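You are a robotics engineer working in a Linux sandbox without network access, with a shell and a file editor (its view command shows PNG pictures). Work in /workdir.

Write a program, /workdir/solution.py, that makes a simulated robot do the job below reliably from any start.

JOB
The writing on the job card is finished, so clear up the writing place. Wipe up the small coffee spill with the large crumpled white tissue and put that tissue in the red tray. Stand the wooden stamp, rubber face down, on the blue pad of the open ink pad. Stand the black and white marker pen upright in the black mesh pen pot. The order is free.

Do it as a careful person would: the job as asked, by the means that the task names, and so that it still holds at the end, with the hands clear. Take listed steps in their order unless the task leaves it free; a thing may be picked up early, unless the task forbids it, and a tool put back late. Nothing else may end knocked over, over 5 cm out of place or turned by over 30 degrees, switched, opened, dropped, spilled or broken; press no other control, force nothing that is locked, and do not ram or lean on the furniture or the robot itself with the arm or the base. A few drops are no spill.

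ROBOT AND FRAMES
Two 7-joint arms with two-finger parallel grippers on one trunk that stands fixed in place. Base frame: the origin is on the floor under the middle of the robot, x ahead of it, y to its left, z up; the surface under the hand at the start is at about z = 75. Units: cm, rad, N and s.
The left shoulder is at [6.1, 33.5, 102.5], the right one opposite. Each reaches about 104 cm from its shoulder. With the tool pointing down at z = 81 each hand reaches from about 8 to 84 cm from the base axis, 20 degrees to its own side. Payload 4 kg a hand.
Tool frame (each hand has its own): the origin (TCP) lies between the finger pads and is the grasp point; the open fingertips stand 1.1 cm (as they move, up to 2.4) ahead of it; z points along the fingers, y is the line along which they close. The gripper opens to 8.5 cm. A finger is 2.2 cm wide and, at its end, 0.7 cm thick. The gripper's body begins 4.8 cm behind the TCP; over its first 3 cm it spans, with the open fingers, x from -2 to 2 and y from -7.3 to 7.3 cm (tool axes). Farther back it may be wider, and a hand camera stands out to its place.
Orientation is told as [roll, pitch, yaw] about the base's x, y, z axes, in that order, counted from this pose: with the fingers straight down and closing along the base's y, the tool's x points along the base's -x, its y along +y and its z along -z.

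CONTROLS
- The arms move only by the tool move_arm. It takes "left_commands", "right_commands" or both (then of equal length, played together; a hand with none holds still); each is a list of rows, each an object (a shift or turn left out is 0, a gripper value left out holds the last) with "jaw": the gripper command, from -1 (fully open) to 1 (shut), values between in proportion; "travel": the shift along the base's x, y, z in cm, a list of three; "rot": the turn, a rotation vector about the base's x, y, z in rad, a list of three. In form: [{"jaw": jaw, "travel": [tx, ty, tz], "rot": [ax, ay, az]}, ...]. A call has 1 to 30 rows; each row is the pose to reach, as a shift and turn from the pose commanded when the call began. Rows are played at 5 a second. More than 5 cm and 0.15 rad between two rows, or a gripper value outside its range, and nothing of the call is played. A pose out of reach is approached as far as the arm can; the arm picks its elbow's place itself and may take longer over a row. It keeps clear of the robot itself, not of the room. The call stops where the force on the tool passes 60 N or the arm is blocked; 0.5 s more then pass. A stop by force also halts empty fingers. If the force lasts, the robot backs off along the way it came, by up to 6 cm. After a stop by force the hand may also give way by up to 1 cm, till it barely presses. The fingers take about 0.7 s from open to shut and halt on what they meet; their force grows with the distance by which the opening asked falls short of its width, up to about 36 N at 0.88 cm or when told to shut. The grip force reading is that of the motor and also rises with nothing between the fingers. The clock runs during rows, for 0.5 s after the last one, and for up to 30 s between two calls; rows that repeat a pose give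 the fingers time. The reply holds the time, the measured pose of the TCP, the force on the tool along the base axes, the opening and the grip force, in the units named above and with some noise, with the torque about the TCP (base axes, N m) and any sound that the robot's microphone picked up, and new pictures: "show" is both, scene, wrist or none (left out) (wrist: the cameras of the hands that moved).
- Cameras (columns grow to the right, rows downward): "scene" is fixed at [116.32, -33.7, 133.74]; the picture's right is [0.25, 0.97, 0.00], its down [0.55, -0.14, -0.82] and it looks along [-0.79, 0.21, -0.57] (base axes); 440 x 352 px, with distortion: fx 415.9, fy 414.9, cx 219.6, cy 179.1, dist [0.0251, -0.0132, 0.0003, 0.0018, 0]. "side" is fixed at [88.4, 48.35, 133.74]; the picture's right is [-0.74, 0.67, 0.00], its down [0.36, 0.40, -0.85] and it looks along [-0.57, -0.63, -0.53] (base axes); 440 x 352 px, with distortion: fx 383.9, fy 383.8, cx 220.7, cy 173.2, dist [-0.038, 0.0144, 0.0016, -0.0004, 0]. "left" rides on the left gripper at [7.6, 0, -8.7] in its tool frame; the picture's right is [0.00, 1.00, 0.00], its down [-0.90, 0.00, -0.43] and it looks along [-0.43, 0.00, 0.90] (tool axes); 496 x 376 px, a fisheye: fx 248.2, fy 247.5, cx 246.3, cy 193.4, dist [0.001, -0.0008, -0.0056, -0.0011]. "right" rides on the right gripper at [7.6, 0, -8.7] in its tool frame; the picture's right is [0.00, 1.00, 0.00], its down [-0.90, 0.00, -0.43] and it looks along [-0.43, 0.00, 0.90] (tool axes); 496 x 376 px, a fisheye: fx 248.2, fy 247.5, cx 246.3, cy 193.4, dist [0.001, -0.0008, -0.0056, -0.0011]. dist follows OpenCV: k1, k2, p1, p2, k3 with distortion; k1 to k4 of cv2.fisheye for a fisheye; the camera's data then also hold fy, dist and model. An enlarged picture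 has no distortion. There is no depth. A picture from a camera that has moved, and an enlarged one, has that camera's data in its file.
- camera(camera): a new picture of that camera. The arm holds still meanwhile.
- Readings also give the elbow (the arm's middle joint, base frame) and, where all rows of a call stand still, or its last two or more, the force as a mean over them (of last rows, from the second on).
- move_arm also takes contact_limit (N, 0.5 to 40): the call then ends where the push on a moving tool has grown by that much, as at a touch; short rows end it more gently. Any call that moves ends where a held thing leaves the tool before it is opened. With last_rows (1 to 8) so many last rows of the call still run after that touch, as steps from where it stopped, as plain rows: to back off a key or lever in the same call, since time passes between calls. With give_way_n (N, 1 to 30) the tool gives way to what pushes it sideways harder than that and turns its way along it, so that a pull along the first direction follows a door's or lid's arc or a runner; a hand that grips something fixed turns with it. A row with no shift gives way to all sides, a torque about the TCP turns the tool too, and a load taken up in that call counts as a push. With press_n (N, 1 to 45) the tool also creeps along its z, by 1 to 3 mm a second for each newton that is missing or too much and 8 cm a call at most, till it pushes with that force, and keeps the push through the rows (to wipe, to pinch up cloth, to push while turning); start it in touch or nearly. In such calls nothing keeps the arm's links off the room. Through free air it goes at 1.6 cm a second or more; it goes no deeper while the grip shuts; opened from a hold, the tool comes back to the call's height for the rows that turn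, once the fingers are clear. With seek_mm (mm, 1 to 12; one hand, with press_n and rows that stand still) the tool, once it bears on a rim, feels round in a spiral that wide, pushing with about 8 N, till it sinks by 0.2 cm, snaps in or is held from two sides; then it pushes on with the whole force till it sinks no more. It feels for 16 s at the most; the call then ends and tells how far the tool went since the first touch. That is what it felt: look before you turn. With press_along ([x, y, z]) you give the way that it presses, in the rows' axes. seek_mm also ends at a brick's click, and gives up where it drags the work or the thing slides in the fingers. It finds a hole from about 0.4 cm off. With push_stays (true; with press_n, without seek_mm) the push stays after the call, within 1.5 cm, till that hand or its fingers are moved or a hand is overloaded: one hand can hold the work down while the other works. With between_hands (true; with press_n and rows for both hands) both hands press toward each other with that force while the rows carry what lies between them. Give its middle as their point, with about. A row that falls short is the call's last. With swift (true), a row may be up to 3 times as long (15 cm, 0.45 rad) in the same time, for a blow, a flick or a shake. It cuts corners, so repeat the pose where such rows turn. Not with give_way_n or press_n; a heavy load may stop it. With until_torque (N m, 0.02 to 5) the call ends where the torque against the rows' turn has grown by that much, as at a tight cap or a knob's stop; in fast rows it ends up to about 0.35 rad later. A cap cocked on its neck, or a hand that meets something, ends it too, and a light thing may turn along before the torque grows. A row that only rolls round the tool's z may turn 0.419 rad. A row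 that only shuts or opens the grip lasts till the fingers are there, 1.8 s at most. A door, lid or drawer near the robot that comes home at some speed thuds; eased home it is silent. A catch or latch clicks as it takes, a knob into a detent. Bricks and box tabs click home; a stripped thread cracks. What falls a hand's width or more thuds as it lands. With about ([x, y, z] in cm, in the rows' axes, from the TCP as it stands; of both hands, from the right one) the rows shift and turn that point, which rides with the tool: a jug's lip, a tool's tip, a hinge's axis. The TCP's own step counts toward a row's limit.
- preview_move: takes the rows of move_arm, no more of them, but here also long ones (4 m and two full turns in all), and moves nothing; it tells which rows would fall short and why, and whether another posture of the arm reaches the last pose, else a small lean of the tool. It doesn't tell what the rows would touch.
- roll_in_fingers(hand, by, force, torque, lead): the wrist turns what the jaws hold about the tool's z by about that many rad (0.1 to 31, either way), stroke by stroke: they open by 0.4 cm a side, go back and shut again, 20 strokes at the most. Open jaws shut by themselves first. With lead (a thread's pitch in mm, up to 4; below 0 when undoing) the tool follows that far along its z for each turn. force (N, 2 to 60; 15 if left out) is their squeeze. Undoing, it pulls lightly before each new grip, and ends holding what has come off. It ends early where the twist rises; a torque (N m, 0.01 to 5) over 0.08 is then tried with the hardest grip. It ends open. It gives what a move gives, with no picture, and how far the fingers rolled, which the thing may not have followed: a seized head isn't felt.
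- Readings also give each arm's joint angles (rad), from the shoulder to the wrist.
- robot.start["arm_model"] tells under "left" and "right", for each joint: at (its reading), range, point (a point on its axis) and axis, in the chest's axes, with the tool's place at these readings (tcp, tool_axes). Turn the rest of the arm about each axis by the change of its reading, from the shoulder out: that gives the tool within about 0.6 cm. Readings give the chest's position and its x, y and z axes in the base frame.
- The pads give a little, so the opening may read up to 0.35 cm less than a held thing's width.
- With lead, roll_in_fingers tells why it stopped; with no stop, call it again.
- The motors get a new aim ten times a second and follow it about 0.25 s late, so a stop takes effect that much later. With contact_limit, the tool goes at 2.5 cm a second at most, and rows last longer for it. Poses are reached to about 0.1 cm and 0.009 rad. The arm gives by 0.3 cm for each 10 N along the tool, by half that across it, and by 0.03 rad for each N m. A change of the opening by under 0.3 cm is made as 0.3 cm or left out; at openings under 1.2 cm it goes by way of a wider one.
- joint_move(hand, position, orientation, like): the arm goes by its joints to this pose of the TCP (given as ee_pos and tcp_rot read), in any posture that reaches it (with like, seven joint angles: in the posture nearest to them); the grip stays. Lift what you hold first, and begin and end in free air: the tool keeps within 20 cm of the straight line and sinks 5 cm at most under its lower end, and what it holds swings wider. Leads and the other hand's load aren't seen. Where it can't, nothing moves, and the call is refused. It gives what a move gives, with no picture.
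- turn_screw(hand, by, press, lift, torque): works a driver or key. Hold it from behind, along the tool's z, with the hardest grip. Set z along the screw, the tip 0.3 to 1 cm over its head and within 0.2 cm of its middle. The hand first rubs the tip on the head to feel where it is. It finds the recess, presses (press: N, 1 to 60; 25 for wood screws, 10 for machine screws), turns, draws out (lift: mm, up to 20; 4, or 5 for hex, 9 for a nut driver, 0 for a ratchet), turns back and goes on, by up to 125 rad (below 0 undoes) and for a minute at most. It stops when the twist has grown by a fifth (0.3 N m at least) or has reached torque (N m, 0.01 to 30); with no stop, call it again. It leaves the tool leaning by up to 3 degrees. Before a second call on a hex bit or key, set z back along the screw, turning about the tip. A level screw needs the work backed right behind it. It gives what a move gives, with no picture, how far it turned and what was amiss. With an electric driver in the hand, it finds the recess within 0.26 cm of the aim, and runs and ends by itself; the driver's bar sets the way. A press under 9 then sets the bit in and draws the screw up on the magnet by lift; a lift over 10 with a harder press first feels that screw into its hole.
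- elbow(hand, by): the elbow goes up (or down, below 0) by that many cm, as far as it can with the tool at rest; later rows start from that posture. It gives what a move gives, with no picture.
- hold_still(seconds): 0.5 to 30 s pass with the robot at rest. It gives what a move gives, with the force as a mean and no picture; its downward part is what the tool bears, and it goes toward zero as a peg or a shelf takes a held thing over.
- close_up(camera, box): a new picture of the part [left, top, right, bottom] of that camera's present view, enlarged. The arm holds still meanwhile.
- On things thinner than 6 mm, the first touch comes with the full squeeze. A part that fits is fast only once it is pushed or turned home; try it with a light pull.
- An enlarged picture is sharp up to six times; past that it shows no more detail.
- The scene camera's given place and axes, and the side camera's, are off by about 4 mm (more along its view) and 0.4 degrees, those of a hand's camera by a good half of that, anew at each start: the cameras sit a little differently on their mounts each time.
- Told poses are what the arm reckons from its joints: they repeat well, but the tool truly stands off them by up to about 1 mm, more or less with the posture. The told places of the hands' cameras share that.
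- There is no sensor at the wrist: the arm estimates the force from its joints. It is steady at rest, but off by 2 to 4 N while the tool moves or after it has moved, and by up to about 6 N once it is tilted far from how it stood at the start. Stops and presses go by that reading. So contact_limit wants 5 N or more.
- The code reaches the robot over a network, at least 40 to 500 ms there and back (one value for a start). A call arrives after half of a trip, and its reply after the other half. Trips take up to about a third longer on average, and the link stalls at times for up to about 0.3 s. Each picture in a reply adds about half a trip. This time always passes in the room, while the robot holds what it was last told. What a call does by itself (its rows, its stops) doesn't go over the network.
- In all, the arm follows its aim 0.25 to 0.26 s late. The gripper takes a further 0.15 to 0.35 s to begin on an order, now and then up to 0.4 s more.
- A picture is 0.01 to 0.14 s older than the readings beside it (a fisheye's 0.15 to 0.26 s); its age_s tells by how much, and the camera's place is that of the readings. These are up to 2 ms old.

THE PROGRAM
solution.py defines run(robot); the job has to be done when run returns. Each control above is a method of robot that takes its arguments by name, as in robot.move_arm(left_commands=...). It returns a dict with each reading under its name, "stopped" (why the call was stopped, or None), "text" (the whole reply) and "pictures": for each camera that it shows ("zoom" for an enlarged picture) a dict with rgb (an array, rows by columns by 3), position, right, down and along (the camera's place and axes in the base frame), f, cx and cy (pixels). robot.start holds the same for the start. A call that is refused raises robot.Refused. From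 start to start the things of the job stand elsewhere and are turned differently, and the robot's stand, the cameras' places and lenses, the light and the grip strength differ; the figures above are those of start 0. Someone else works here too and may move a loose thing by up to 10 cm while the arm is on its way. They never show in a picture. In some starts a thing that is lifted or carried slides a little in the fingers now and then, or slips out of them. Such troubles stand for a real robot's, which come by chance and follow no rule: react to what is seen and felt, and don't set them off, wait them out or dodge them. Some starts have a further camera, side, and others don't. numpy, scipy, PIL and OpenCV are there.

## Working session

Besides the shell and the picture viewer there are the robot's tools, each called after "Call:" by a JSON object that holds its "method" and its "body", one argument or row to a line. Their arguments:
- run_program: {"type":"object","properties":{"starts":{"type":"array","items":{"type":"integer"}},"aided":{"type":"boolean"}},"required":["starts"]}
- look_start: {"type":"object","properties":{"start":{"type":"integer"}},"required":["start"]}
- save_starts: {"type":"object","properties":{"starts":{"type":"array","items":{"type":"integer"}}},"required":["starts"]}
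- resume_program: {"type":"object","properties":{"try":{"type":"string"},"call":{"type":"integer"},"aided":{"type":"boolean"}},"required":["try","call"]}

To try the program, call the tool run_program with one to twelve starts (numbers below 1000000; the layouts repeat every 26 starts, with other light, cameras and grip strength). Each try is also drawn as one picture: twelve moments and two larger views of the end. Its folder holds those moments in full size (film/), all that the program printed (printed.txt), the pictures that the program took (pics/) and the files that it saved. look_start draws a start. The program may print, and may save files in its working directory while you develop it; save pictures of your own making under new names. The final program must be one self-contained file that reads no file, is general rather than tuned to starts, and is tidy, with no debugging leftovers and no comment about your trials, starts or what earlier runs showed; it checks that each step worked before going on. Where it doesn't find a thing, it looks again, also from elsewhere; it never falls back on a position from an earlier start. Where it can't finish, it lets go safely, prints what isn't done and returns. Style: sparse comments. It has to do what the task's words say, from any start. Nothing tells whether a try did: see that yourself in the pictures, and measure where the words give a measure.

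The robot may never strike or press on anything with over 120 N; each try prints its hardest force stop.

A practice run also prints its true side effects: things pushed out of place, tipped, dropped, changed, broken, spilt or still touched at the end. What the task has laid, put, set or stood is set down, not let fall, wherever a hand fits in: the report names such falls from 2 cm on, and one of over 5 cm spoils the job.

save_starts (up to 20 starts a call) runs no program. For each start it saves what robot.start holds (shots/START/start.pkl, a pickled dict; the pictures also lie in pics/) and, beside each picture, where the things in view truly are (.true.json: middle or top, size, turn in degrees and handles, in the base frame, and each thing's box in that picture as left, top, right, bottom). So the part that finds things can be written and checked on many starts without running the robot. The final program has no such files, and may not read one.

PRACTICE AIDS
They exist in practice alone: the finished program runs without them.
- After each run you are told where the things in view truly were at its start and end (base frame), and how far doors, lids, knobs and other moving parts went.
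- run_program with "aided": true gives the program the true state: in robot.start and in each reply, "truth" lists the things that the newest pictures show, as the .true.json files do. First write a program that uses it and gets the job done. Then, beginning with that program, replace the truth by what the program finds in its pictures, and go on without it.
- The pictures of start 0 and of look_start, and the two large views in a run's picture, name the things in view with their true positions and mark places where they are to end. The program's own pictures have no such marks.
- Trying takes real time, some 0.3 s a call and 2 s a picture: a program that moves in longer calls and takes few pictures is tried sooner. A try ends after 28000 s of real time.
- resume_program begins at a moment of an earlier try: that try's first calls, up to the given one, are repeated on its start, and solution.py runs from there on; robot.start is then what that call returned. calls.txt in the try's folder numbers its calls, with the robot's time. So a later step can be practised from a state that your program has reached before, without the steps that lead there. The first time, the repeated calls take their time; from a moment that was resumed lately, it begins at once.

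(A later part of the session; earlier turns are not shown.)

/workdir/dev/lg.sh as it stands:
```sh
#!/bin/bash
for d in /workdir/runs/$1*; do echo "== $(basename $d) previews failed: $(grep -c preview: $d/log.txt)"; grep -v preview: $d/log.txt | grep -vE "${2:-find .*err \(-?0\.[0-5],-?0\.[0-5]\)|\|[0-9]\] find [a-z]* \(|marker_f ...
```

View /workdir/runs/024_start8/film.png

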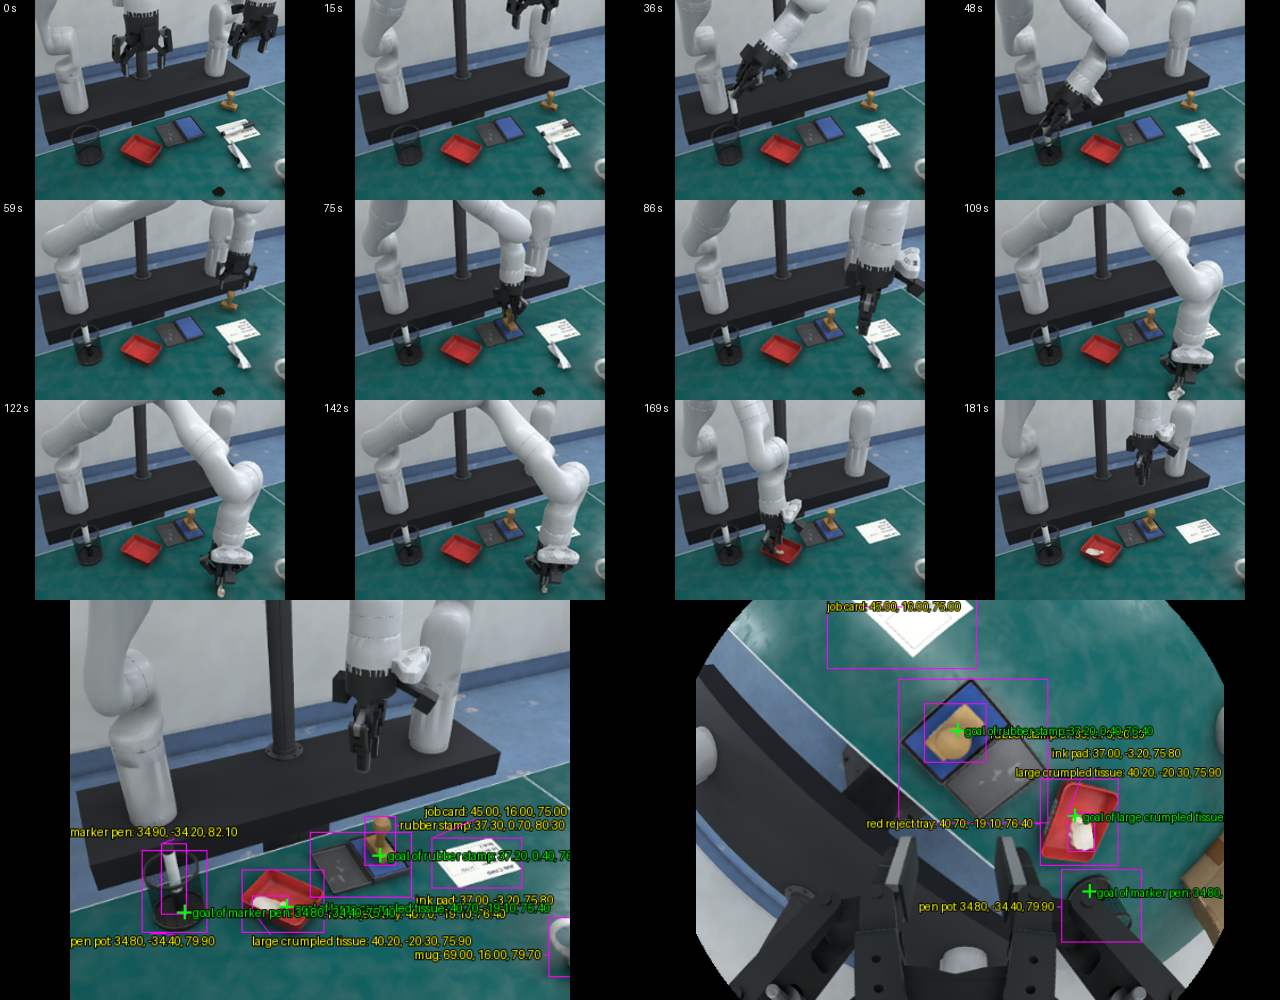

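Call:
{"method": "run_program", "body": {
  "starts": [52,53,54,55,56,57,58,59,62,63,64,65],
  "aided": true
}}

```text
start 52: the program ran to its end; ended at 245 s after 91 calls; force stops 0; side effects: none; picture: runs/025_start52/film.png
truly, at the start (base frame, cm): large crumpled tissue middle [60.1, 3.2, 76.3], its own corners [[65.7, 2.7, 77.1], [62.2, 1.9, 75.4], [55.2, 4.5, 75.0], [54.9, 4.6, 77.1]], 29% lying open; reject tray top [64.0, -39.2, 75.4], turned 0.0 degrees; rubber stamp middle [37.5, 11.5, 78.9], turned 76.0 degrees; ink pad top [50.3, -18.5, 76.4], turned 100.0 degrees; marker pen middle [50.0, 11.0, 75.9], turned 90.0 degrees; pen pot top [49.4, -41.0, 75.4], turned 133.0 degrees; pen pot middle [49.4, -41.0, 79.9], turned 133.0 degrees; packing carton right flap middle [67.3, -56.3, 86.3], turned to 5.0 degrees (shut -90.0, open 60.0); red reject tray middle [64.0, -39.2, 76.4], turned 0.0 degrees; white tub lid middle [80.0, -35.0, 82.9], turned 90.0 degrees; packing carton back flap middle [57.5, -70.5, 86.8], turned to 4.0 degrees (shut -90.0, open 60.0); white parts tub middle [80.0, -35.0, 79.0], turned 90.0 degrees; job card middle [50.0, 11.0, 75.0], turned -94.0 degrees; ink pad middle [46.7, -19.1, 75.8], turned 100.0 degrees; flask cup middle [79.0, 25.0, 98.2], turned 90.0 degrees; packing carton front flap middle [78.7, -69.4, 86.7], turned to 6.0 degrees (shut -90.0, open 60.0)
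truly, at the end (base frame, cm): large crumpled tissue middle [63.2, -40.2, 75.6], its own corners [[64.7, -38.9, 75.7], [64.1, -39.4, 75.4], [61.9, -38.9, 75.7], [60.6, -42.3, 76.6]], 16% lying open; reject tray top [64.0, -39.2, 75.4], turned 0.0 degrees; rubber stamp middle [50.4, -18.1, 80.3], turned 99.0 degrees; ink pad top [50.3, -18.5, 76.4], turned 100.0 degrees; marker pen middle [49.4, -40.6, 82.1], turned -95.0 degrees; pen pot top [49.4, -41.0, 75.4], turned 133.0 degrees; pen pot middle [49.4, -41.0, 79.9], turned 133.0 degrees; packing carton right flap middle [67.3, -56.3, 86.3], turned to 5.0 degrees (shut -90.0, open 60.0); red reject tray middle [64.0, -39.2, 76.4], turned 0.0 degrees; ink pad middle [46.7, -19.1, 75.8], turned 100.0 degrees; packing carton back flap middle [57.5, -70.5, 86.8], turned to 4.0 degrees (shut -90.0, open 60.0); white tub lid middle [80.0, -35.0, 82.9], turned 90.0 degrees; white parts tub middle [80.0, -35.0, 79.0], turned 90.0 degrees; packing carton middle [68.0, -70.0, 78.1], turned 93.0 degrees; packing carton front flap middle [78.7, -69.4, 86.7], turned to 6.0 degrees (shut -90.0, open 60.0); clear clip base middle [64.0, 55.1, 75.6], turned 78.0 degrees
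truly, parts that move: packing carton right flap turns from -90 (shut) to 60 (open) degrees: 5 at the start, 5 to 5 on the way, 5 at the end; packing carton back flap turns from -90 (shut) to 60 (open) degrees: 4 at the start, 4 to 4 on the way, 4 at the end; packing carton front flap turns from -90 (shut) to 60 (open) degrees: 6 at the start, 6 to 6 on the way, 6 at the end
Setback: stopped in row 3 (right hand): the held thing left the tool; the comma
Setback: stopped in row 3 (right hand): the held thing left the tool; the comma
The writing place is cleared.

start 53: the program ran to its end; ended at 179 s after 69 calls; force stops 0; side effects: none; picture: runs/025_start53/film.png
truly, at the start (base frame, cm): large crumpled tissue middle [55.1, 3.1, 76.3], its own corners [[60.7, 2.7, 77.1], [57.2, 1.9, 75.4], [50.2, 4.5, 75.0], [49.9, 4.6, 77.1]], 29% lying open; reject tray top [62.7, -47.6, 75.4], turned -6.0 degrees; rubber stamp middle [31.5, -12.2, 78.9], turned 178.0 degrees; ink pad top [43.9, -21.8, 76.4], turned 0.0 degrees; marker pen middle [45.0, 11.0, 75.9], turned 90.0 degrees; pen pot top [38.8, -37.9, 75.4], turned 33.0 degrees; pen pot middle [38.8, -37.9, 79.9], turned 33.0 degrees; job card middle [45.0, 11.0, 75.0], turned -94.0 degrees; flask cup middle [74.0, 25.0, 98.2], turned 90.0 degrees; ink pad middle [43.9, -18.2, 75.8], turned 0.0 degrees; packing carton right flap middle [62.3, -56.3, 86.3], turned to 5.0 degrees (shut -90.0, open 60.0); mug middle [69.0, 11.0, 79.7], turned -130.0 degrees; vacuum flask middle [74.0, 25.0, 87.6], turned 90.0 degrees; white tub lid middle [75.0, -35.0, 82.9], turned 90.0 degrees; red reject tray middle [62.7, -47.6, 76.4], turned -6.0 degrees; white parts tub middle [75.0, -35.0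, 79.0], turned 90.0 degrees
truly, at the end (base frame, cm): large crumpled tissue middle [62.0, -48.7, 76.1], its own corners [[63.6, -48.1, 75.4], [62.2, -47.4, 75.4], [60.4, -48.3, 75.4], [59.8, -50.9, 78.1]], 12% lying open; reject tray top [62.7, -47.6, 75.4], turned -6.0 degrees; rubber stamp middle [44.0, -21.8, 80.3], turned -178.0 degrees; ink pad top [43.9, -21.8, 76.4], turned 0.0 degrees; marker pen middle [38.7, -37.6, 82.1], turned -95.0 degrees; pen pot top [38.8, -37.9, 75.4], turned 33.0 degrees; pen pot middle [38.8, -37.9, 79.9], turned 33.0 degrees; ink pad middle [43.9, -18.2, 75.8], turned 0.0 degrees; packing carton right flap middle [62.3, -56.3, 86.3], turned to 5.0 degrees (shut -90.0, open 60.0); red reject tray middle [62.7, -47.6, 76.4], turned -6.0 degrees; packing carton back flap middle [52.5, -70.5, 86.8], turned to 4.0 degrees (shut -90.0, open 60.0); white tub lid middle [75.0, -35.0, 82.9], turned 90.0 degrees; clear clip base middle [59.0, 55.1, 75.6], turned 78.0 degrees; clear clip base middle [59.2, 46.0, 75.6], turned -3.0 degrees; clear clip base middle [60.9, 53.5, 75.7], turned -86.0 degrees; clear clip base middle [61.1, 50.1, 75.7], turned -21.0 degrees
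truly, parts that move: packing carton right flap turns from -90 (shut) to 60 (open) degrees: 5 at the start, 5 to 5 on the way, 5 at the end; packing carton back flap turns from -90 (shut) to 60 (open) degrees: 4 at the start, 4 to 4 on the way, 4 at the end; packing carton front flap turns from -90 (shut) to 60 (open) degrees: 6 at the start, 6 to 6 on the way, 6 at the end; packing carton left flap turns from -90 (shut) to 60 (open) degrees: 7 at the start, 7 to 7 on the way, 7 at the end
The writing place is cleared.

start 54: the program ran to its end; ended at 204 s after 69 calls; force stops 0; side effects: none; picture: runs/025_start54/film.png
truly, at the start (base frame, cm): large crumpled tissue middle [50.1, 3.1, 76.3], its own corners [[55.7, 2.7, 77.1], [52.2, 1.9, 75.4], [45.2, 4.5, 75.0], [44.9, 4.5, 77.1]], 29% lying open; reject tray top [48.3, -42.0, 75.4], turned -4.0 degrees; rubber stamp middle [32.4, 0.8, 78.9], turned -62.0 degrees; ink pad top [30.1, -19.5, 76.4], turned -47.0 degrees; marker pen middle [40.0, 11.0, 75.9], turned 90.0 degrees; pen pot top [53.2, -22.4, 75.4], turned 2.0 degrees; flask cup middle [69.0, 25.0, 98.2], turned 90.0 degrees; packing carton right flap middle [57.3, -56.4, 86.3], turned to 5.0 degrees (shut -90.0, open 60.0); job card middle [40.0, 11.0, 75.0], turned -94.0 degrees; red reject tray middle [48.3, -42.0, 76.4], turned -4.0 degrees; mug middle [64.0, 11.0, 79.7], turned -130.0 degrees; vacuum flask middle [69.0, 25.0, 87.6], turned 90.0 degrees; pen pot middle [53.2, -22.4, 79.9], turned 2.0 degrees; white tub lid middle [70.0, -35.0, 82.9], turned 90.0 degrees; packing carton back flap middle [47.5, -70.6, 86.8], turned to 4.0 degrees (shut -90.0, open 60.0); white parts tub middle [70.0, -35.0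, 79.0], turned 90.0 degrees
truly, at the end (base frame, cm): large crumpled tissue middle [46.9, -43.6, 75.9], its own corners [[48.5, -43.3, 75.5], [47.7, -42.0, 75.4], [44.2, -42.1, 76.4], [44.0, -44.7, 77.3]], 16% lying open; reject tray top [48.3, -42.0, 75.4], turned -4.0 degrees; rubber stamp middle [30.0, -19.4, 80.3], turned -48.0 degrees; ink pad top [30.1, -19.5, 76.4], turned -47.0 degrees; marker pen middle [53.0, -21.8, 82.1], turned -93.0 degrees; pen pot top [53.2, -22.4, 75.4], turned 2.0 degrees; pen pot middle [53.2, -22.4, 79.9], turned 2.0 degrees; white tub lid middle [70.0, -35.0, 82.9], turned 90.0 degrees; white parts tub middle [70.0, -35.0, 79.0], turned 90.0 degrees; red reject tray middle [48.3, -42.0, 76.4], turned -4.0 degrees; ink pad middle [32.7, -17.0, 75.8], turned -47.0 degrees; packing carton right flap middle [57.3, -56.4, 86.3], turned to 5.0 degrees (shut -90.0, open 60.0); clear clip base middle [54.0, 55.1, 75.6], turned 78.0 degrees; clear clip base middle [54.2, 45.9, 75.6], turned -3.0 degrees; clear clip base middle [55.9, 53.4, 75.7], turned -86.0 degrees; clear clip base middle [56.1, 50.1, 75.7], turned -21.0 degrees
truly, parts that move: packing carton right flap turns from -90 (shut) to 60 (open) degrees: 5 at the start, 5 to 5 on the way, 5 at the end; packing carton back flap turns from -90 (shut) to 60 (open) degrees: 4 at the start, 4 to 4 on the way, 4 at the end; packing carton front flap turns from -90 (shut) to 60 (open) degrees: 6 at the start, 6 to 6 on the way, 6 at the end; packing carton left flap turns from -90 (shut) to 60 (open) degrees: 7 at the start, 7 to 7 on the way, 7 at the end
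The writing place is cleared.

start 55: the program ran to its end; ended at 186 s after 73 calls; force stops 0; side effects: none; picture: runs/025_start55/film.png
truly, at the start (base frame, cm): large crumpled tissue middle [60.1, 3.2, 76.3], its own corners [[65.7, 2.7, 77.1], [62.2, 1.9, 75.4], [55.2, 4.5, 75.0], [54.9, 4.6, 77.1]], 29% lying open; reject tray top [59.7, -41.5, 75.4], turned 77.0 degrees; rubber stamp middle [38.2, -8.0, 78.9], turned -43.0 degrees; ink pad top [36.2, -25.0, 76.4], turned -88.0 degrees; marker pen middle [50.0, 11.0, 75.9], turned 90.0 degrees; pen pot top [43.2, -44.5, 75.4], turned -154.0 degrees; job card middle [50.0, 11.0, 75.0], turned -94.0 degrees; pen pot middle [43.2, -44.5, 79.9], turned -154.0 degrees; ink pad middle [39.8, -24.9, 75.8], turned -88.0 degrees; red reject tray middle [59.7, -41.5, 76.4], turned 77.0 degrees; packing carton right flap middle [67.3, -56.3, 86.3], turned to 5.0 degrees (shut -90.0, open 60.0); white tub lid middle [80.0, -35.0, 82.9], turned 90.0 degrees; mug middle [74.0, 11.0, 79.7], turned -130.0 degrees
truly, at the end (base frame, cm): large crumpled tissue middle [56.8, -42.3, 75.8], its own corners [[56.1, -41.9, 75.4], [56.8, -42.4, 75.4], [57.5, -41.8, 75.6], [57.7, -43.3, 76.5]], 5% lying open; reject tray top [59.5, -41.3, 75.4], turned 76.0 degrees; rubber stamp middle [36.3, -24.9, 80.3], turned -88.0 degrees; ink pad top [36.2, -25.0, 76.4], turned -88.0 degrees; marker pen middle [43.2, -44.1, 82.1], turned -95.0 degrees; pen pot top [43.2, -44.5, 75.4], turned -154.0 degrees; pen pot middle [43.2, -44.5, 79.9], turned -154.0 degrees; red reject tray middle [59.5, -41.3, 76.4], turned 76.0 degrees; packing carton right flap middle [67.3, -56.3, 86.3], turned to 5.0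 degrees (shut -90.0, open 60.0); ink pad middle [39.8, -24.9, 75.8], turned -88.0 degrees; packing carton back flap middle [57.5, -70.5, 86.8], turned to 4.0 degrees (shut -90.0, open 60.0); white tub lid middle [80.0, -35.0, 82.9], turned 90.0 degrees; packing carton middle [68.0, -70.0, 78.1], turned 93.0 degrees; clear clip base middle [64.0, 55.1, 75.6], turned 78.0 degrees; white parts tub middle [80.0, -35.0, 79.0], turned 90.0 degrees; clear clip base middle [64.2, 46.0, 75.6], turned -3.0 degrees
truly, parts that move: packing carton right flap turns from -90 (shut) to 60 (open) degrees: 5 at the start, 5 to 5 on the way, 5 at the end; packing carton back flap turns from -90 (shut) to 60 (open) degrees: 4 at the start, 4 to 4 on the way, 4 at the end; packing carton front flap turns from -90 (shut) to 60 (open) degrees: 6 at the start, 6 to 6 on the way, 6 at the end; packing carton left flap turns from -90 (shut) to 60 (open) degrees: 7 at the start, 7 to 7 on the way, 7 at the end
The writing place is cleared.

start 56: the program ran to its end; ended at 198 s after 73 calls; force stops 0; side effects: none; picture: runs/025_start56/film.png
truly, at the start (base frame, cm): large crumpled tissue middle [55.1, 8.1, 76.3], its own corners [[60.7, 7.7, 77.1], [57.2, 6.9, 75.4], [50.2, 9.5, 75.0], [49.9, 9.6, 77.1]], 29% lying open; reject tray top [58.4, -28.5, 75.4], turned 94.0 degrees; rubber stamp middle [30.0, 4.3, 78.9], turned -87.0 degrees; ink pad top [44.8, -14.3, 76.4], turned 88.0 degrees; marker pen middle [45.0, 16.0, 75.9], turned 90.0 degrees; pen pot top [45.7, -27.2, 75.4], turned 103.0 degrees; pen pot middle [45.7, -27.2, 79.9], turned 103.0 degrees; red reject tray middle [58.4, -28.5, 76.4], turned 94.0 degrees; job card middle [45.0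, 16.0, 75.0], turned -94.0 degrees; ink pad middle [41.2, -14.2, 75.8], turned 88.0 degrees; packing carton right flap middle [62.3, -51.3, 86.3], turned to 5.0 degrees (shut -90.0, open 60.0); flask cup middle [74.0, 30.0, 98.2], turned 90.0 degrees; white tub lid middle [75.0, -30.0, 82.9], turned 90.0 degrees; mug middle [69.0, 16.0, 79.7], turned -130.0 degrees; white parts tub middle [75.0, -30.0, 79.0], turned 90.0 degrees; vacuum flask middle [74.0, 30.0, 87.6], turned 90.0 degrees
truly, at the end (base frame, cm): large crumpled tissue middle [56.6, -28.0, 75.6], its own corners [[58.0, -29.8, 75.4], [56.8, -28.9, 75.4], [55.3, -26.4, 75.4], [56.8, -25.0, 76.1]], 9% lying open; reject tray top [57.9, -28.7, 75.4], turned 96.0 degrees; rubber stamp middle [44.8, -14.3, 80.3], turned -95.0 degrees; ink pad top [44.8, -14.3, 76.4], turned 88.0 degrees; marker pen middle [45.9, -26.9, 82.1], turned -123.0 degrees; pen pot top [45.7, -27.2, 75.4], turned 103.0 degrees; pen pot middle [45.7, -27.2, 79.9], turned 103.0 degrees; red reject tray middle [57.9, -28.7, 76.4], turned 96.0 degrees; ink pad middle [41.2, -14.2, 75.8], turned 88.0 degrees; packing carton right flap middle [62.3, -51.3, 86.3], turned to 5.0 degrees (shut -90.0, open 60.0); white tub lid middle [75.0, -30.0, 82.9], turned 90.0 degrees; white parts tub middle [75.0, -30.0, 79.0], turned 90.0 degrees; packing carton back flap middle [52.5, -65.5, 86.8], turned to 4.0 degrees (shut -90.0, open 60.0); clear clip base middle [59.2, 51.0, 75.6], turned -3.0 degrees; clear clip base middle [59.0, 60.1, 75.6], turned 78.0 degrees; clear clip base middle [59.6, 48.1, 75.7], turned 179.0 degrees
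truly, parts that move: packing carton right flap turns from -90 (shut) to 60 (open) degrees: 5 at the start, 5 to 5 on the way, 5 at the end; packing carton back flap turns from -90 (shut) to 60 (open) degrees: 4 at the start, 4 to 4 on the way, 4 at the end; packing carton front flap turns from -90 (shut) to 60 (open) degrees: 6 at the start, 6 to 6 on the way, 6 at the end
The writing place is cleared.

start 57: the program ran to its end; ended at 391 s after 124 calls; force stops 0; side effects: none; picture: runs/025_start57/film.png
truly, at the start (base frame, cm): large crumpled tissue middle [50.1, 8.1, 76.3], its own corners [[55.7, 7.7, 77.1], [52.2, 6.9, 75.4], [45.2, 9.5, 75.0], [44.9, 9.6, 77.1]], 29% lying open; reject tray top [52.6, -24.1, 75.4], turned -81.0 degrees; rubber stamp middle [25.1, 15.2, 78.9], turned 27.0 degrees; ink pad top [37.6, -12.7, 76.4], turned 75.0 degrees; marker pen middle [40.0, 16.0, 75.9], turned 90.0 degrees; pen pot top [54.0, -39.5, 75.4], turned -9.0 degrees; packing carton right flap middle [57.3, -51.4, 86.3], turned to 5.0 degrees (shut -90.0, open 60.0); pen pot middle [54.0, -39.5, 79.9], turned -9.0 degrees; white tub lid middle [70.0, -30.0, 82.9], turned 90.0 degrees; white parts tub middle [70.0, -30.0, 79.0], turned 90.0 degrees; red reject tray middle [52.6, -24.1, 76.4], turned -81.0 degrees; packing carton back flap middle [47.5, -65.5, 86.8], turned to 4.0 degrees (shut -90.0, open 60.0); flask cup middle [69.0, 30.0, 98.2], turned 90.0 degrees; packing carton front flap middle [68.7, -64.4, 86.7], turned to 6.0 degrees (shut -90.0, open 60.0); job card middle [40.0, 16.0, 75.0], turned -94.0 degrees; packing carton middle [58.0, -65.0, 78.1], turned 93.0 degrees
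truly, at the end (base frame, cm): large crumpled tissue middle [54.5, -24.1, 76.1], its own corners [[57.0, -26.7, 77.3], [54.7, -24.8, 76.1], [52.8, -24.4, 75.4], [53.4, -23.7, 75.4]], 13% lying open; reject tray top [52.6, -24.1, 75.4], turned -81.0 degrees; rubber stamp middle [37.6, -12.4, 80.3], turned 69.0 degrees; ink pad top [37.6, -12.7, 76.4], turned 75.0 degrees; marker pen middle [55.0, -39.9, 81.9], turned 116.0 degrees; pen pot top [54.2, -38.7, 75.4], turned -4.0 degrees; ink pad middle [34.1, -11.8, 75.8], turned 75.0 degrees; red reject tray middle [52.6, -24.1, 76.4], turned -81.0 degrees; pen pot middle [54.2, -38.7, 79.9], turned -4.0 degrees; white tub lid middle [70.0, -30.0, 82.9], turned 90.0 degrees; job card middle [40.0, 16.0, 75.0], turned -94.0 degrees; clear clip base middle [54.2, 51.0, 75.6], turned -3.0 degrees; white parts tub middle [70.0, -30.0, 79.0], turned 90.0 degrees; flask cup middle [69.0, 30.0, 98.2], turned 90.0 degrees; clear clip base middle [54.0, 60.1, 75.6], turned 78.0 degrees; clear clip base middle [54.6, 48.1, 75.7], turned 179.0 degrees
truly, parts that move: packing carton right flap turns from -90 (shut) to 60 (open) degrees: 5 at the start, 5 to 5 on the way, 5 at the end; packing carton back flap turns from -90 (shut) to 60 (open) degrees: 4 at the start, 4 to 4 on the way, 4 at the end; packing carton front flap turns from -90 (shut) to 60 (open) degrees: 6 at the start, 6 to 6 on the way, 6 at the end
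Setback: the marker is not in the fingers
Setback: the marker is not to be seen
Setback: the marker is not to be seen
Setback: the marker is not to be seen
Setback: the marker is not to be seen
Setback: the marker is not to be seen
Not done: the marker is not in the pen pot

start 58: the program ran to its end; ended at 216 s after 82 calls; force stops 0; side effects: none; picture: runs/025_start58/film.png
truly, at the start (base frame, cm): large crumpled tissue middle [50.1, 3.1, 76.3], its own corners [[55.7, 2.7, 77.1], [52.2, 1.9, 75.4], [45.2, 4.5, 75.0], [44.9, 4.5, 77.1]], 29% lying open; reject tray top [54.1, -36.7, 75.4], turned 31.0 degrees; rubber stamp middle [28.1, -7.3, 78.9], turned 114.0 degrees; ink pad top [41.0, -14.5, 76.4], turned -36.0 degrees; marker pen middle [40.0, 11.0, 75.9], turned 90.0 degrees; pen pot top [27.8, -44.5, 75.4], turned -18.0 degrees; packing carton right flap middle [57.3, -56.4, 86.3], turned to 5.0 degrees (shut -90.0, open 60.0); flask cup middle [69.0, 25.0, 98.2], turned 90.0 degrees; packing carton back flap middle [47.5, -70.6, 86.8], turned to 4.0 degrees (shut -90.0, open 60.0); mug middle [64.0, 11.0, 79.7], turned -130.0 degrees; red reject tray middle [54.1, -36.7, 76.4], turned 31.0 degrees; pen pot middle [27.8, -44.5, 79.9], turned -18.0 degrees; vacuum flask middle [69.0, 25.0, 87.6], turned 90.0 degrees; white tub lid middle [70.0, -35.0, 82.9], turned 90.0 degrees; packing carton front flap middle [68.7, -69.4, 86.7], turned to 6.0 degrees (shut -90.0, open 60.0); job card middle [40.0, 11.0, 75.0], turned -94.0 degrees
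truly, at the end (base frame, cm): large crumpled tissue middle [53.6, -37.9, 75.8], its own corners [[54.8, -37.3, 75.4], [54.1, -37.0, 75.6], [52.1, -37.5, 75.4], [52.5, -41.4, 76.8]], 17% lying open; reject tray top [54.1, -36.7, 75.4], turned 31.0 degrees; rubber stamp middle [41.0, -14.8, 80.3], turned 145.0 degrees; ink pad top [41.0, -14.5, 76.4], turned -36.0 degrees; marker pen middle [28.1, -44.1, 82.1], turned -124.0 degrees; pen pot top [27.8, -44.5, 75.4], turned -18.0 degrees; pen pot middle [27.8, -44.5, 79.9], turned -18.0 degrees; packing carton right flap middle [57.3, -56.4, 86.3], turned to 5.0 degrees (shut -90.0, open 60.0); packing carton back flap middle [47.5, -70.6, 86.8], turned to 4.0 degrees (shut -90.0, open 60.0); red reject tray middle [54.1, -36.7, 76.4], turned 31.0 degrees; clear clip base middle [54.0, 55.1, 75.6], turned 78.0 degrees; clear clip base middle [54.2, 45.9, 75.6], turned -3.0 degrees; clear clip base middle [55.9, 53.4, 75.7], turned -86.0 degrees; clear clip base middle [56.1, 50.1, 75.7], turned -21.0 degrees; clear clip base middle [54.6, 43.1, 75.7], turned 179.0 degrees; clear clip base middle [56.5, 47.5, 75.7], turned 175.0 degrees
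truly, parts that move: packing carton right flap turns from -90 (shut) to 60 (open) degrees: 5 at the start, 5 to 5 on the way, 5 at the end; packing carton back flap turns from -90 (shut) to 60 (open) degrees: 4 at the start, 4 to 4 on the way, 4 at the end; packing carton front flap turns from -90 (shut) to 60 (open) degrees: 6 at the start, 6 to 6 on the way, 6 at the end; packing carton left flap turns from -90 (shut) to 60 (open) degrees: 7 at the start, 7 to 7 on the way, 7 at the end
Setback: stopped in row 3 (right hand): the held thing left the tool; the comma
The writing place is cleared.

start 59: the program ran to its end; ended at 205 s after 69 calls; force stops 0; side effects: none; picture: runs/025_start59/film.png
truly, at the start (base frame, cm): large crumpled tissue middle [60.1, -1.8, 76.3], its own corners [[65.7, -2.3, 77.1], [62.2, -3.1, 75.4], [55.2, -0.5, 75.0], [54.9, -0.4, 77.1]], 29% lying open; reject tray top [64.1, -34.2, 75.4], turned -179.0 degrees; rubber stamp middle [44.5, -11.3, 78.9], turned 175.0 degrees; ink pad top [46.4, -20.0, 76.4], turned -90.0 degrees; marker pen middle [50.0, 6.0, 75.9], turned 90.0 degrees; pen pot top [65.3, -48.9, 75.4], turned -163.0 degrees; pen pot middle [65.3, -48.9, 79.9], turned -163.0 degrees; job card middle [50.0, 6.0, 75.0], turned -94.0 degrees; packing carton right flap middle [67.3, -61.3, 86.3], turned to 5.0 degrees (shut -90.0, open 60.0); red reject tray middle [64.1, -34.2, 76.4], turned -179.0 degrees; ink pad middle [50.0, -20.0, 75.8], turned -90.0 degrees; flask cup middle [79.0, 20.0, 98.2], turned 90.0 degrees; packing carton back flap middle [57.5, -75.5, 86.8], turned to 4.0 degrees (shut -90.0, open 60.0); white tub lid middle [80.0, -40.0, 82.9], turned 90.0 degrees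; mug middle [74.0, 6.0, 79.7], turned -130.0 degrees; vacuum flask middle [79.0, 20.0, 87.6], turned 90.0 degrees
truly, at the end (base frame, cm): large crumpled tissue middle [63.2, -35.3, 75.8], its own corners [[65.6, -34.3, 75.4], [63.3, -34.6, 75.4], [61.3, -34.2, 75.6], [61.3, -37.6, 77.5]], 15% lying open; reject tray top [64.1, -34.2, 75.4], turned -179.0 degrees; rubber stamp middle [46.4, -20.0, 80.3], turned 92.0 degrees; ink pad top [46.4, -20.0, 76.4], turned -90.0 degrees; marker pen middle [65.3, -48.6, 82.1], turned -96.0 degrees; pen pot top [65.3, -48.9, 75.4], turned -163.0 degrees; packing carton right flap middle [67.3, -61.3, 86.3], turned to 5.0 degrees (shut -90.0, open 60.0); pen pot middle [65.3, -48.9, 79.9], turned -163.0 degrees; white tub lid middle [80.0, -40.0, 82.9], turned 90.0 degrees; white parts tub middle [80.0, -40.0, 79.0], turned 90.0 degrees; red reject tray middle [64.1, -34.2, 76.4], turned -179.0 degrees; packing carton back flap middle [57.5, -75.5, 86.8], turned to 4.0 degrees (shut -90.0, open 60.0); packing carton front flap middle [78.7, -74.4, 86.7], turned to 6.0 degrees (shut -90.0, open 60.0); packing carton middle [68.0, -75.0, 78.1], turned 93.0 degrees; ink pad middle [50.0, -20.0, 75.8], turned -90.0 degrees; packing carton left flap middle [68.8, -88.8, 86.3], turned to 7.0 degrees (shut -90.0, open 60.0)
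truly, parts that move: packing carton right flap turns from -90 (shut) to 60 (open) degrees: 5 at the start, 5 to 5 on the way, 5 at the end; packing carton back flap turns from -90 (shut) to 60 (open) degrees: 4 at the start, 4 to 4 on the way, 4 at the end; packing carton front flap turns from -90 (shut) to 60 (open) degrees: 6 at the start, 6 to 6 on the way, 6 at the end; packing carton left flap turns from -90 (shut) to 60 (open) degrees: 7 at the start, 7 to 7 on the way, 7 at the end
The writing place is cleared.

start 62: the program ran to its end; ended at 201 s after 88 calls; force stops 0; side effects: none; picture: runs/025_start62/film.png
truly, at the start (base frame, cm): large crumpled tissue middle [55.1, 3.1, 76.3], its own corners [[60.7, 2.7, 77.1], [57.2, 1.9, 75.4], [50.2, 4.5, 75.0], [49.9, 4.6, 77.1]], 29% lying open; reject tray top [55.1, -34.5, 75.4], turned -101.0 degrees; rubber stamp middle [32.5, -25.1, 78.9], turned 126.0 degrees; ink pad top [41.2, -8.3, 76.4], turned -119.0 degrees; marker pen middle [45.0, 11.0, 75.9], turned 90.0 degrees; pen pot top [43.4, -52.5, 75.4], turned 19.0 degrees; packing carton right flap middle [62.3, -56.3, 86.3], turned to 5.0 degrees (shut -90.0, open 60.0); red reject tray middle [55.1, -34.5, 76.4], turned -101.0 degrees; pen pot middle [43.4, -52.5, 79.9], turned 19.0 degrees; white tub lid middle [75.0, -35.0, 82.9], turned 90.0 degrees; flask cup middle [74.0, 25.0, 98.2], turned 90.0 degrees; mug middle [69.0, 11.0, 79.7], turned -130.0 degrees; white parts tub middle [75.0, -35.0, 79.0], turned 90.0 degrees; packing carton back flap middle [52.5, -70.5, 86.8], turned to 4.0 degrees (shut -90.0, open 60.0); ink pad middle [44.4, -10.1, 75.8], turned -119.0 degrees; job card middle [45.0,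 11.0, 75.0], turned -94.0 degrees
truly, at the end (base frame, cm): large crumpled tissue middle [55.1, -35.8, 75.7], its own corners [[54.5, -34.7, 75.5], [55.0, -36.2, 75.4], [54.8, -35.9, 75.4], [55.9, -39.1, 76.0]], 9% lying open; reject tray top [55.1, -34.5, 75.4], turned -101.0 degrees; rubber stamp middle [41.2, -8.7, 80.3], turned 65.0 degrees; ink pad top [41.1, -8.6, 76.4], turned -118.0 degrees; marker pen middle [43.4, -52.3, 82.1], turned 151.0 degrees; pen pot top [43.4, -52.5, 75.4], turned 19.0 degrees; ink pad middle [44.3, -10.3, 75.8], turned -118.0 degrees; job card middle [45.0, 11.0, 75.0], turned -94.0 degrees; red reject tray middle [55.1, -34.5, 76.4], turned -101.0 degrees; mug middle [69.0, 11.0, 79.7], turned -130.0 degrees; clear clip base middle [59.0, 55.1, 75.6], turned 78.0 degrees; clear clip base middle [59.2, 46.0, 75.6], turned -3.0 degrees; clear clip base middle [60.9, 53.5, 75.7], turned -86.0 degrees; clear clip base middle [61.1, 50.1, 75.7], turned -21.0 degrees; clear clip base middle [59.6, 43.1, 75.7], turned 179.0 degrees; clear clip base middle [61.5, 47.5, 75.7], turned 175.0 degrees
truly, parts that move: packing carton right flap turns from -90 (shut) to 60 (open) degrees: 5 at the start, 5 to 5 on the way, 5 at the end; packing carton back flap turns from -90 (shut) to 60 (open) degrees: 4 at the start, 4 to 4 on the way, 4 at the end; packing carton front flap turns from -90 (shut) to 60 (open) degrees: 6 at the start, 6 to 6 on the way, 6 at the end; packing carton left flap turns from -90 (shut) to 60 (open) degrees: 7 at the start, 7 to 7 on the way, 7 at the end
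Setback: stopped in row 6 (right hand): the held thing left the tool; the comma
Setback: stopped in row 4 (right hand): the held thing left the tool; the comma
The writing place is cleared.

start 63: the program ran to its end; ended at 206 s after 69 calls; force stops 0; side effects: none; picture: runs/025_start63/film.png
truly, at the start (base frame, cm): large crumpled tissue middle [55.1, 3.1, 76.3], its own corners [[60.7, 2.7, 77.1], [57.2, 1.9, 75.4], [50.2, 4.5, 75.0], [49.9, 4.5, 77.1]], 29% lying open; reject tray top [54.4, -48.1, 75.4], turned 106.0 degrees; rubber stamp middle [31.9, -15.1, 78.9], turned 94.0 degrees; ink pad top [48.4, -17.8, 76.4], turned 86.0 degrees; marker pen middle [45.0, 11.0, 75.9], turned 90.0 degrees; pen pot top [38.0, -39.1, 75.4], turned 130.0 degrees; pen pot middle [38.0, -39.1, 79.9], turned 130.0 degrees; flask cup middle [74.0, 25.0, 98.2], turned 90.0 degrees; packing carton right flap middle [62.3, -56.4, 86.3], turned to 5.0 degrees (shut -90.0, open 60.0); packing carton back flap middle [52.5, -70.6, 86.8], turned to 4.0 degrees (shut -90.0, open 60.0); mug middle [69.0, 11.0, 79.7], turned -130.0 degrees; red reject tray middle [54.4, -48.1, 76.4], turned 106.0 degrees; job card middle [45.0, 11.0, 75.0], turned -94.0 degrees; vacuum flask middle [74.0, 25.0, 87.6], turned 90.0 degrees; ink pad middle [44.8, -17.6, 75.8], turned 86.0 degrees; white tub lid middle [75.0, -35.0, 82.9], turned 90.0 degrees
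truly, at the end (base frame, cm): large crumpled tissue middle [53.0, -48.2, 76.1], its own corners [[55.2, -48.2, 75.6], [54.5, -48.5, 75.6], [51.7, -46.8, 75.4], [50.0, -48.2, 78.7]], 14% lying open; reject tray top [54.3, -48.2, 75.4], turned 106.0 degrees; rubber stamp middle [48.4, -17.8, 80.3], turned 85.0 degrees; ink pad top [48.4, -17.8, 76.4], turned 86.0 degrees; marker pen middle [38.4, -38.6, 82.1], turned -94.0 degrees; pen pot top [38.0, -39.1, 75.4], turned 130.0 degrees; pen pot middle [38.0, -39.1, 79.9], turned 130.0 degrees; red reject tray middle [54.3, -48.2, 76.4], turned 106.0 degrees; packing carton right flap middle [62.3, -56.4, 86.3], turned to 5.0 degrees (shut -90.0, open 60.0); ink pad middle [44.8, -17.6, 75.8], turned 86.0 degrees; packing carton back flap middle [52.5, -70.6, 86.8], turned to 4.0 degrees (shut -90.0, open 60.0); white tub lid middle [75.0, -35.0, 82.9], turned 90.0 degrees; clear clip base middle [59.0, 55.1, 75.6], turned 78.0 degrees; clear clip base middle [59.2, 45.9, 75.6], turned -3.0 degrees; clear clip base middle [60.9, 53.4, 75.7], turned -86.0 degrees; clear clip base middle [61.1, 50.1, 75.7], turned -21.0 degrees
truly, parts that move: packing carton right flap turns from -90 (shut) to 60 (open) degrees: 5 at the start, 5 to 5 on the way, 5 at the end; packing carton back flap turns from -90 (shut) to 60 (open) degrees: 4 at the start, 4 to 4 on the way, 4 at the end; packing carton front flap turns from -90 (shut) to 60 (open) degrees: 6 at the start, 6 to 6 on the way, 6 at the end; packing carton left flap turns from -90 (shut) to 60 (open) degrees: 7 at the start, 7 to 7 on the way, 7 at the end
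The writing place is cleared.

start 64: the program ran to its end; ended at 227 s after 80 calls; force stops 0; side effects: none; picture: runs/025_start64/film.png
truly, at the start (base frame, cm): large crumpled tissue middle [60.1, 3.2, 76.3], its own corners [[65.7, 2.7, 77.1], [62.2, 1.9, 75.4], [55.2, 4.5, 75.0], [54.9, 4.6, 77.1]], 29% lying open; reject tray top [66.8, -26.8, 75.4], turned 21.0 degrees; rubber stamp middle [58.5, -8.4, 78.9], turned 10.0 degrees; ink pad top [42.5, -15.2, 76.4], turned 96.0 degrees; marker pen middle [50.0, 11.0, 75.9], turned 90.0 degrees; pen pot top [55.7, -42.5, 75.4], turned 0.0 degrees; job card middle [50.0, 11.0, 75.0], turned -94.0 degrees; pen pot middle [55.7, -42.5, 79.9], turned 0.0 degrees; ink pad middle [38.9, -15.6, 75.8], turned 96.0 degrees; packing carton right flap middle [67.3, -56.3, 86.3], turned to 5.0 degrees (shut -90.0, open 60.0); red reject tray middle [66.8, -26.8, 76.4], turned 21.0 degrees; mug middle [74.0, 11.0, 79.7], turned -130.0 degrees; packing carton back flap middle [57.5, -70.5, 86.8], turned to 4.0 degrees (shut -90.0, open 60.0); flask cup middle [79.0, 25.0, 98.2], turned 90.0 degrees; white tub lid middle [80.0, -35.0, 82.9], turned 90.0 degrees; vacuum flask middle [79.0, 25.0, 87.6], turned 90.0 degrees
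truly, at the end (base frame, cm): large crumpled tissue middle [66.6, -29.6, 75.8], its own corners [[67.2, -29.1, 76.2], [66.7, -28.5, 75.4], [67.9, -28.8, 75.4], [64.8, -31.2, 75.4]], 9% lying open; reject tray top [67.0, -27.0, 75.4], turned 23.0 degrees; rubber stamp middle [42.5, -15.2, 80.3], turned -84.0 degrees; ink pad top [42.5, -15.2, 76.4], turned 96.0 degrees; marker pen middle [56.0, -41.9, 82.1], turned -96.0 degrees; pen pot top [55.7, -42.5, 75.4], turned 0.0 degrees; pen pot middle [55.7, -42.5, 79.9], turned 0.0 degrees; packing carton right flap middle [67.3, -56.3, 86.3], turned to 5.0 degrees (shut -90.0, open 60.0); white tub lid middle [80.0, -35.0, 82.9], turned 90.0 degrees; red reject tray middle [67.0, -27.0, 76.4], turned 23.0 degrees; packing carton back flap middle [57.5, -70.5, 86.8], turned to 4.0 degrees (shut -90.0, open 60.0); white parts tub middle [80.0, -35.0, 79.0], turned 90.0 degrees; packing carton front flap middle [78.7, -69.4, 86.7], turned to 6.0 degrees (shut -90.0, open 60.0); packing carton middle [68.0, -70.0, 78.1], turned 93.0 degrees; ink pad middle [38.9, -15.6, 75.8], turned 96.0 degrees; clear clip base middle [64.0, 55.1, 75.6], turned 78.0 degrees
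truly, parts that move: packing carton right flap turns from -90 (shut) to 60 (open) degrees: 5 at the start, 5 to 5 on the way, 5 at the end; packing carton back flap turns from -90 (shut) to 60 (open) degrees: 4 at the start, 4 to 4 on the way, 4 at the end; packing carton front flap turns from -90 (shut) to 60 (open) degrees: 6 at the start, 6 to 6 on the way, 6 at the end
The writing place is cleared.

start 65: the program ran to its end; ended at 276 s after 89 calls; force stops 0; side effects: used tissue is still touched; picture: runs/025_start65/film.png
truly, at the start (base frame, cm): large crumpled tissue middle [60.1, 8.2, 76.3], its own corners [[65.7, 7.7, 77.1], [62.2, 6.9, 75.4], [55.2, 9.5, 75.0], [54.9, 9.6, 77.1]], 29% lying open; reject tray top [59.5, -29.7, 75.4], turned -6.0 degrees; rubber stamp middle [39.8, 8.9, 78.9], turned -88.0 degrees; ink pad top [50.0, -12.9, 76.4], turned 67.0 degrees; marker pen middle [50.0, 16.0, 75.9], turned 90.0 degrees; pen pot top [63.9, -41.0, 75.4], turned 173.0 degrees; job card middle [50.0, 16.0, 75.0], turned -94.0 degrees; mug middle [74.0, 16.0, 79.7], turned -130.0 degrees; flask cup middle [79.0, 30.0, 98.2], turned 90.0 degrees; vacuum flask middle [79.0, 30.0, 87.6], turned 90.0 degrees; ink pad middle [46.7, -11.5, 75.8], turned 67.0 degrees; red reject tray middle [59.5, -29.7, 76.4], turned -6.0 degrees; pen pot middle [63.9, -41.0, 79.9], turned 173.0 degrees; packing carton right flap middle [67.3, -51.3, 86.3], turned to 5.0 degrees (shut -90.0, open 60.0); white tub lid middle [80.0, -30.0, 82.9], turned 90.0 degrees; packing carton back flap middle [57.5, -65.5, 86.8], turned to 4.0 degrees (shut -90.0, open 60.0)
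truly, at the end (base frame, cm): large crumpled tissue middle [59.6, -8.4, 85.7], its own corners [[58.9, -6.9, 84.4], [59.4, -7.8, 84.0], [60.1, -10.0, 84.3], [60.3, -10.8, 89.0]], 4% lying open; reject tray top [59.5, -29.7, 75.4], turned -6.0 degrees; rubber stamp middle [50.0, -12.8, 80.3], turned -114.0 degrees; ink pad top [50.1, -12.9, 76.4], turned 67.0 degrees; marker pen middle [64.1, -41.2, 82.2], turned 87.0 degrees; pen pot top [63.9, -41.0, 75.4], turned 173.0 degrees; ink pad middle [46.7, -11.5, 75.8], turned 67.0 degrees; red reject tray middle [59.5, -29.7, 76.4], turned -6.0 degrees; white tub lid middle [80.0, -30.0, 82.9], turned 90.0 degrees; job card middle [50.0, 16.0, 75.0], turned -94.0 degrees; white parts tub middle [80.0, -30.0, 79.0], turned 90.0 degrees; mug middle [74.0, 16.0, 79.7], turned -130.0 degrees; pen pot middle [63.9, -41.0, 79.9], turned 173.0 degrees; wiping cloth middle [91.8, 0.2, 75.1], its own corners [[104.3, -9.6, 75.1], [101.8, 12.1, 75.1], [79.9, 9.6, 75.1], [82.4, -12.0, 75.1]], 100% lying open; packing carton right flap middle [67.3, -51.3, 86.3], turned to 5.0 degrees (shut -90.0, open 60.0); vacuum flask middle [79.0, 30.0, 87.6], turned 90.0 degrees
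truly, parts that move: packing carton right flap turns from -90 (shut) to 60 (open) degrees: 5 at the start, 5 to 5 on the way, 5 at the end; packing carton back flap turns from -90 (shut) to 60 (open) degrees: 4 at the start, 4 to 4 on the way, 4 at the end; packing carton front flap turns from -90 (shut) to 60 (open) degrees: 6 at the start, 6 to 6 on the way, 6 at the end; packing carton left flap turns from -90 (shut) to 60 (open) degrees: 7 at the start, 7 to 7 on the way, 7 at the end
Setback: the arm fell short of its aim
Setback: the arm fell short of its aim
Setback: stopped in row 3 (right hand): the arm was blocked; the commanded pose
Setback: the arm fell short of its aim
CRASH
```

```bash
cd /workdir/dev && ./lg.sh 025_start57 'find (pad|pot|tray|card|tissue|spill)|marker_first|stain|in tray' 60 | head -60; ./lg.sh 025_start65 '\|[0-9]\] find|marker_first' 90 | tail -62
```

```text
== 025_start57 previews failed: 0
[28|6] find stamp (24.9,15.4,81.4) y26 s0.85   err (-0.2,0.2) -1d
[28|6] find marker (39.6,16.2,75.9) y90 s0.75   err (-0.4,0.2) 0d
[28|7] plan 0.4 (25,15,82)(-45,0) (37,-13,83)(3,0)
[33|8] find stamp (25.0,15.3,81.4) y26 s0.87   err (-0.1,0.1) -1d
[34|9] find stamp (25.0,15.4,81.4) y26 s0.88   err (-0.1,0.2) -1d
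[41|12] grip 0 -> 3.16 at (24.95,15.31,81.49)
[42|14] plan 0.3 (37,-13,83)(3,0)
[47|15] held stamp w 3.16 foot (43.4,-12.3,80.3) tilt 0 T [43.5, -12.3, 84.4] tilt 0 foot [80.4, 88.3]
[54|19] grip 7.0 -> 7.08 at (37.50,-12.63,82.80)
[58|21] find stamp (37.5,-12.5,82.8) y69 s0.86   err (-0.1,-0.1) -0d
[58|21] CHECK stamp_is_on_pad True {'centre': [37.6, -12.4, 80.3], 'tilt': 0, 'yaw': 69.0}
[58|22] plan 1.9 (40,11,78)(-90,45) (54,-38,87)(-90,-45)
[63|23] find marker (39.9,16.1,75.9) y90 s0.78   err (-0.1,0.1) 0d
[64|24] find marker (40.0,16.1,75.9) y90 s0.79   err (-0.0,0.1) 0d
[70|27] grip 0 -> 1.68 at (40.04,11.00,77.60)
[72|29] plan 0.9 (54,-38,87)(-90,-45)
[78|30] held marker w 1.68 foot (53.8,-35.7,87.4) tilt 5 T [53.9, -35.5, 94.0] tilt 93 foot [87.2, 100.8]
[89|34] PRINT Setback: the marker is not in the fingers
[93|36] grip 5.0 -> 4.76 at (53.93,-38.15,84.90)
[97|38] find marker None 
[103|40] find marker None 
[107|41] find marker None 
[110|42] find marker None 
[114|43] find marker None 
[117|44] find marker None 
[122|45] find marker None 
[129|47] find marker None 
[133|48] find marker None 
[136|49] find marker None 
[140|50] find marker None 
[144|51] find marker None 
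[148|52] find marker None 
[148|52] PRINT Setback: the marker is not to be seen
[157|55] find marker None 
[160|56] find marker None 
[164|57] find marker None 
[167|58] find marker None 
[171|59] find marker None 
[176|60] find marker None 
[176|60] PRINT Setback: the marker is not to be seen
[184|63] find marker None 
[188|64] find marker None 
[191|65] find marker None 
[195|66] find marker None 
[199|67] find marker None 
[204|68] find marker None 
[204|68] PRINT Setback: the marker is not to be seen
[212|71] find marker None 
[216|72] find marker None 
[219|73] find marker None 
[223|74] find marker None 
[226|75] find marker None 
[231|76] find marker None 
[231|76] PRINT Setback: the marker is not to be seen
[240|79] find marker None 
[243|80] find marker None 
[247|81] find marker None 
[250|82] find marker None 
[254|83] find marker None 
[29|12] grip 0 -> 3.13 at (39.82,9.05,81.57)
[30|14] plan 0.2 (50,-13,83)(-57,0)
[35|15] held stamp w 3.13 foot (53.5,-18.1,80.1) tilt 0 T [53.5, -18.1, 84.3] tilt 1 foot [80.3, 88.2]
[35|15] find pad (50.1,-12.8,76.4) y67 s0.94   err (0.1,0.1) -0d
[44|19] grip 7.0 -> 6.97 at (50.03,-12.74,82.94)
[48|21] find pad (50.1,-12.9,76.4) y67 s0.94   err (0.0,0.0) -0d
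[48|21] find stamp (50.1,-12.8,82.8) y69 s0.85   err (0.1,-0.0) 3d
[48|21] CHECK stamp_is_on_pad True {'centre': [50.0, -12.8, 80.3], 'tilt': 0, 'yaw': -114.0}
[48|22] plan 0.9 (50,11,78)(-90,45) (64,-39,87)(-90,-45)
[52|23] find marker (49.8,16.1,75.9) y90 s0.83   err (-0.2,0.1) 0d
[53|24] find marker (49.8,16.0,75.9) y90 s0.83   err (-0.2,0.0) 0d
[60|27] grip 0 -> 1.67 at (49.84,10.87,77.67)
[61|29] plan 0.9 (64,-39,87)(-90,-45)
[68|30] held marker w 1.67 foot (63.8,-37.3,87.4) tilt 4 T [63.9, -37.0, 94.0] tilt 90 foot [87.3, 100.8]
[68|30] find pot (63.9,-40.8,75.4) y0 s0.52   err (0.0,0.2)
[79|34] grip 4.0 -> 4.09 at (63.99,-39.65,87.43)
[84|36] find pot (63.8,-41.0,75.4) y0 s0.48   err (-0.1,0.0)
[84|36] CHECK marker_is_in_pot True {'centre': [64.1, -41.2, 82.2], 'tilt': 85, 'yaw': 87.0}
[87|37] find spill (68.1,-4.8,75.0) y0 s0.99   
[87|38] plan 4.0 (57,8,78)(-186,30) (66,-5,79)(-180,0)
[93|39] find tissue (60.4,8.2,76.4) y168 s0.96  (10.2,2.6) err (0.3,0.1)
[94|40] find tissue (60.4,8.2,76.4) y167 s0.94  (10.2,2.7) err (0.3,0.1)
[101|43] grip 0 -> 0.15 at (56.49,9.10,78.02)
[132|51] PRINT Setback: the arm fell short of its aim
[165|61] PRINT Setback: the arm fell short of its aim
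[198|70]   stop: stopped in row 3 (right hand): the arm was blocked; the commanded pose is now th [66.93, -3.64, 80.02] [1.6, -1.1
[198|70] PRINT Setback: stopped in row 3 (right hand): the arm was blocked; the commanded pose is now the measured one
[228|79] PRINT Setback: the arm fell short of its aim
[276|89] stain 0.00 (68.1,-4.8,75.0) 1.00
[276|90] Traceback (most recent call last):
  File "solution.py", line 1294, in run
    _run(Proxy(robot))
    ~~~~^^^^^^^^^^^^^^
  File "solution.py", line 1185, in run
    undone = Job(robot).run()
  File "solution.py", line 1177, in run
    done = [self.attempt(work, is_done) for _, work, is_done in tasks]
            ~~~~~~~~~~~~^^^^^^^^^^^^^^^
  File "solution.py", line 1145, in attempt
    work()
    ~~~~^^
  File "solution.py", line 1067, in wipe_and_bin
    self.wipe()
    ~~~~~~~~~^^
  File "solution.py", line 1095, in wipe
    aim = self.find_stain(yaw, 0.1 + 0.2 * count ** 1.5)
  File "solution.py", line 1106, in find_stain
    view = self.travel(min(poses, key=lambda pose: pose[2] + self.cost(pose, True)))
  File "solution.py", line 883, in travel
    view = self.arm.move(*way, goal, stride=3.0 if self.hold else 4.5, width=width, look=True)
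  File "solution.py", line 641, in move
    self.must_play(path + path[-1:] * 2 * look, width, **({"show": "wrist"} if look else {}))
    ~~~~~~~~~~~~~~^^^^^^^^^^^^^^^^^^^^^^^^^^^^^^^^^^^^^^^^^^^^^^^^^^^^^^^^^^^^^^^^^^^^^^^^^^^
  File "solution.py", line 634, in must_play
    stopped = self.play(path, width, **options)
  File "solution.py", line 625, in play
    reply = self.robot.move_arm(**self._rows(rows, width), **extra)
  File "solution.py", line 1215, in call
    if STATE['clock'] > 420 or (STATE.get('t0') and STATE['clock'] - STATE['t0'] > 170): raise RuntimeError('dev time limit')
                                                                                         ^^^^^^^^^^^^^^^^^^^^^^^^^^^^^^^^^^^^
RuntimeError: dev time limit
```

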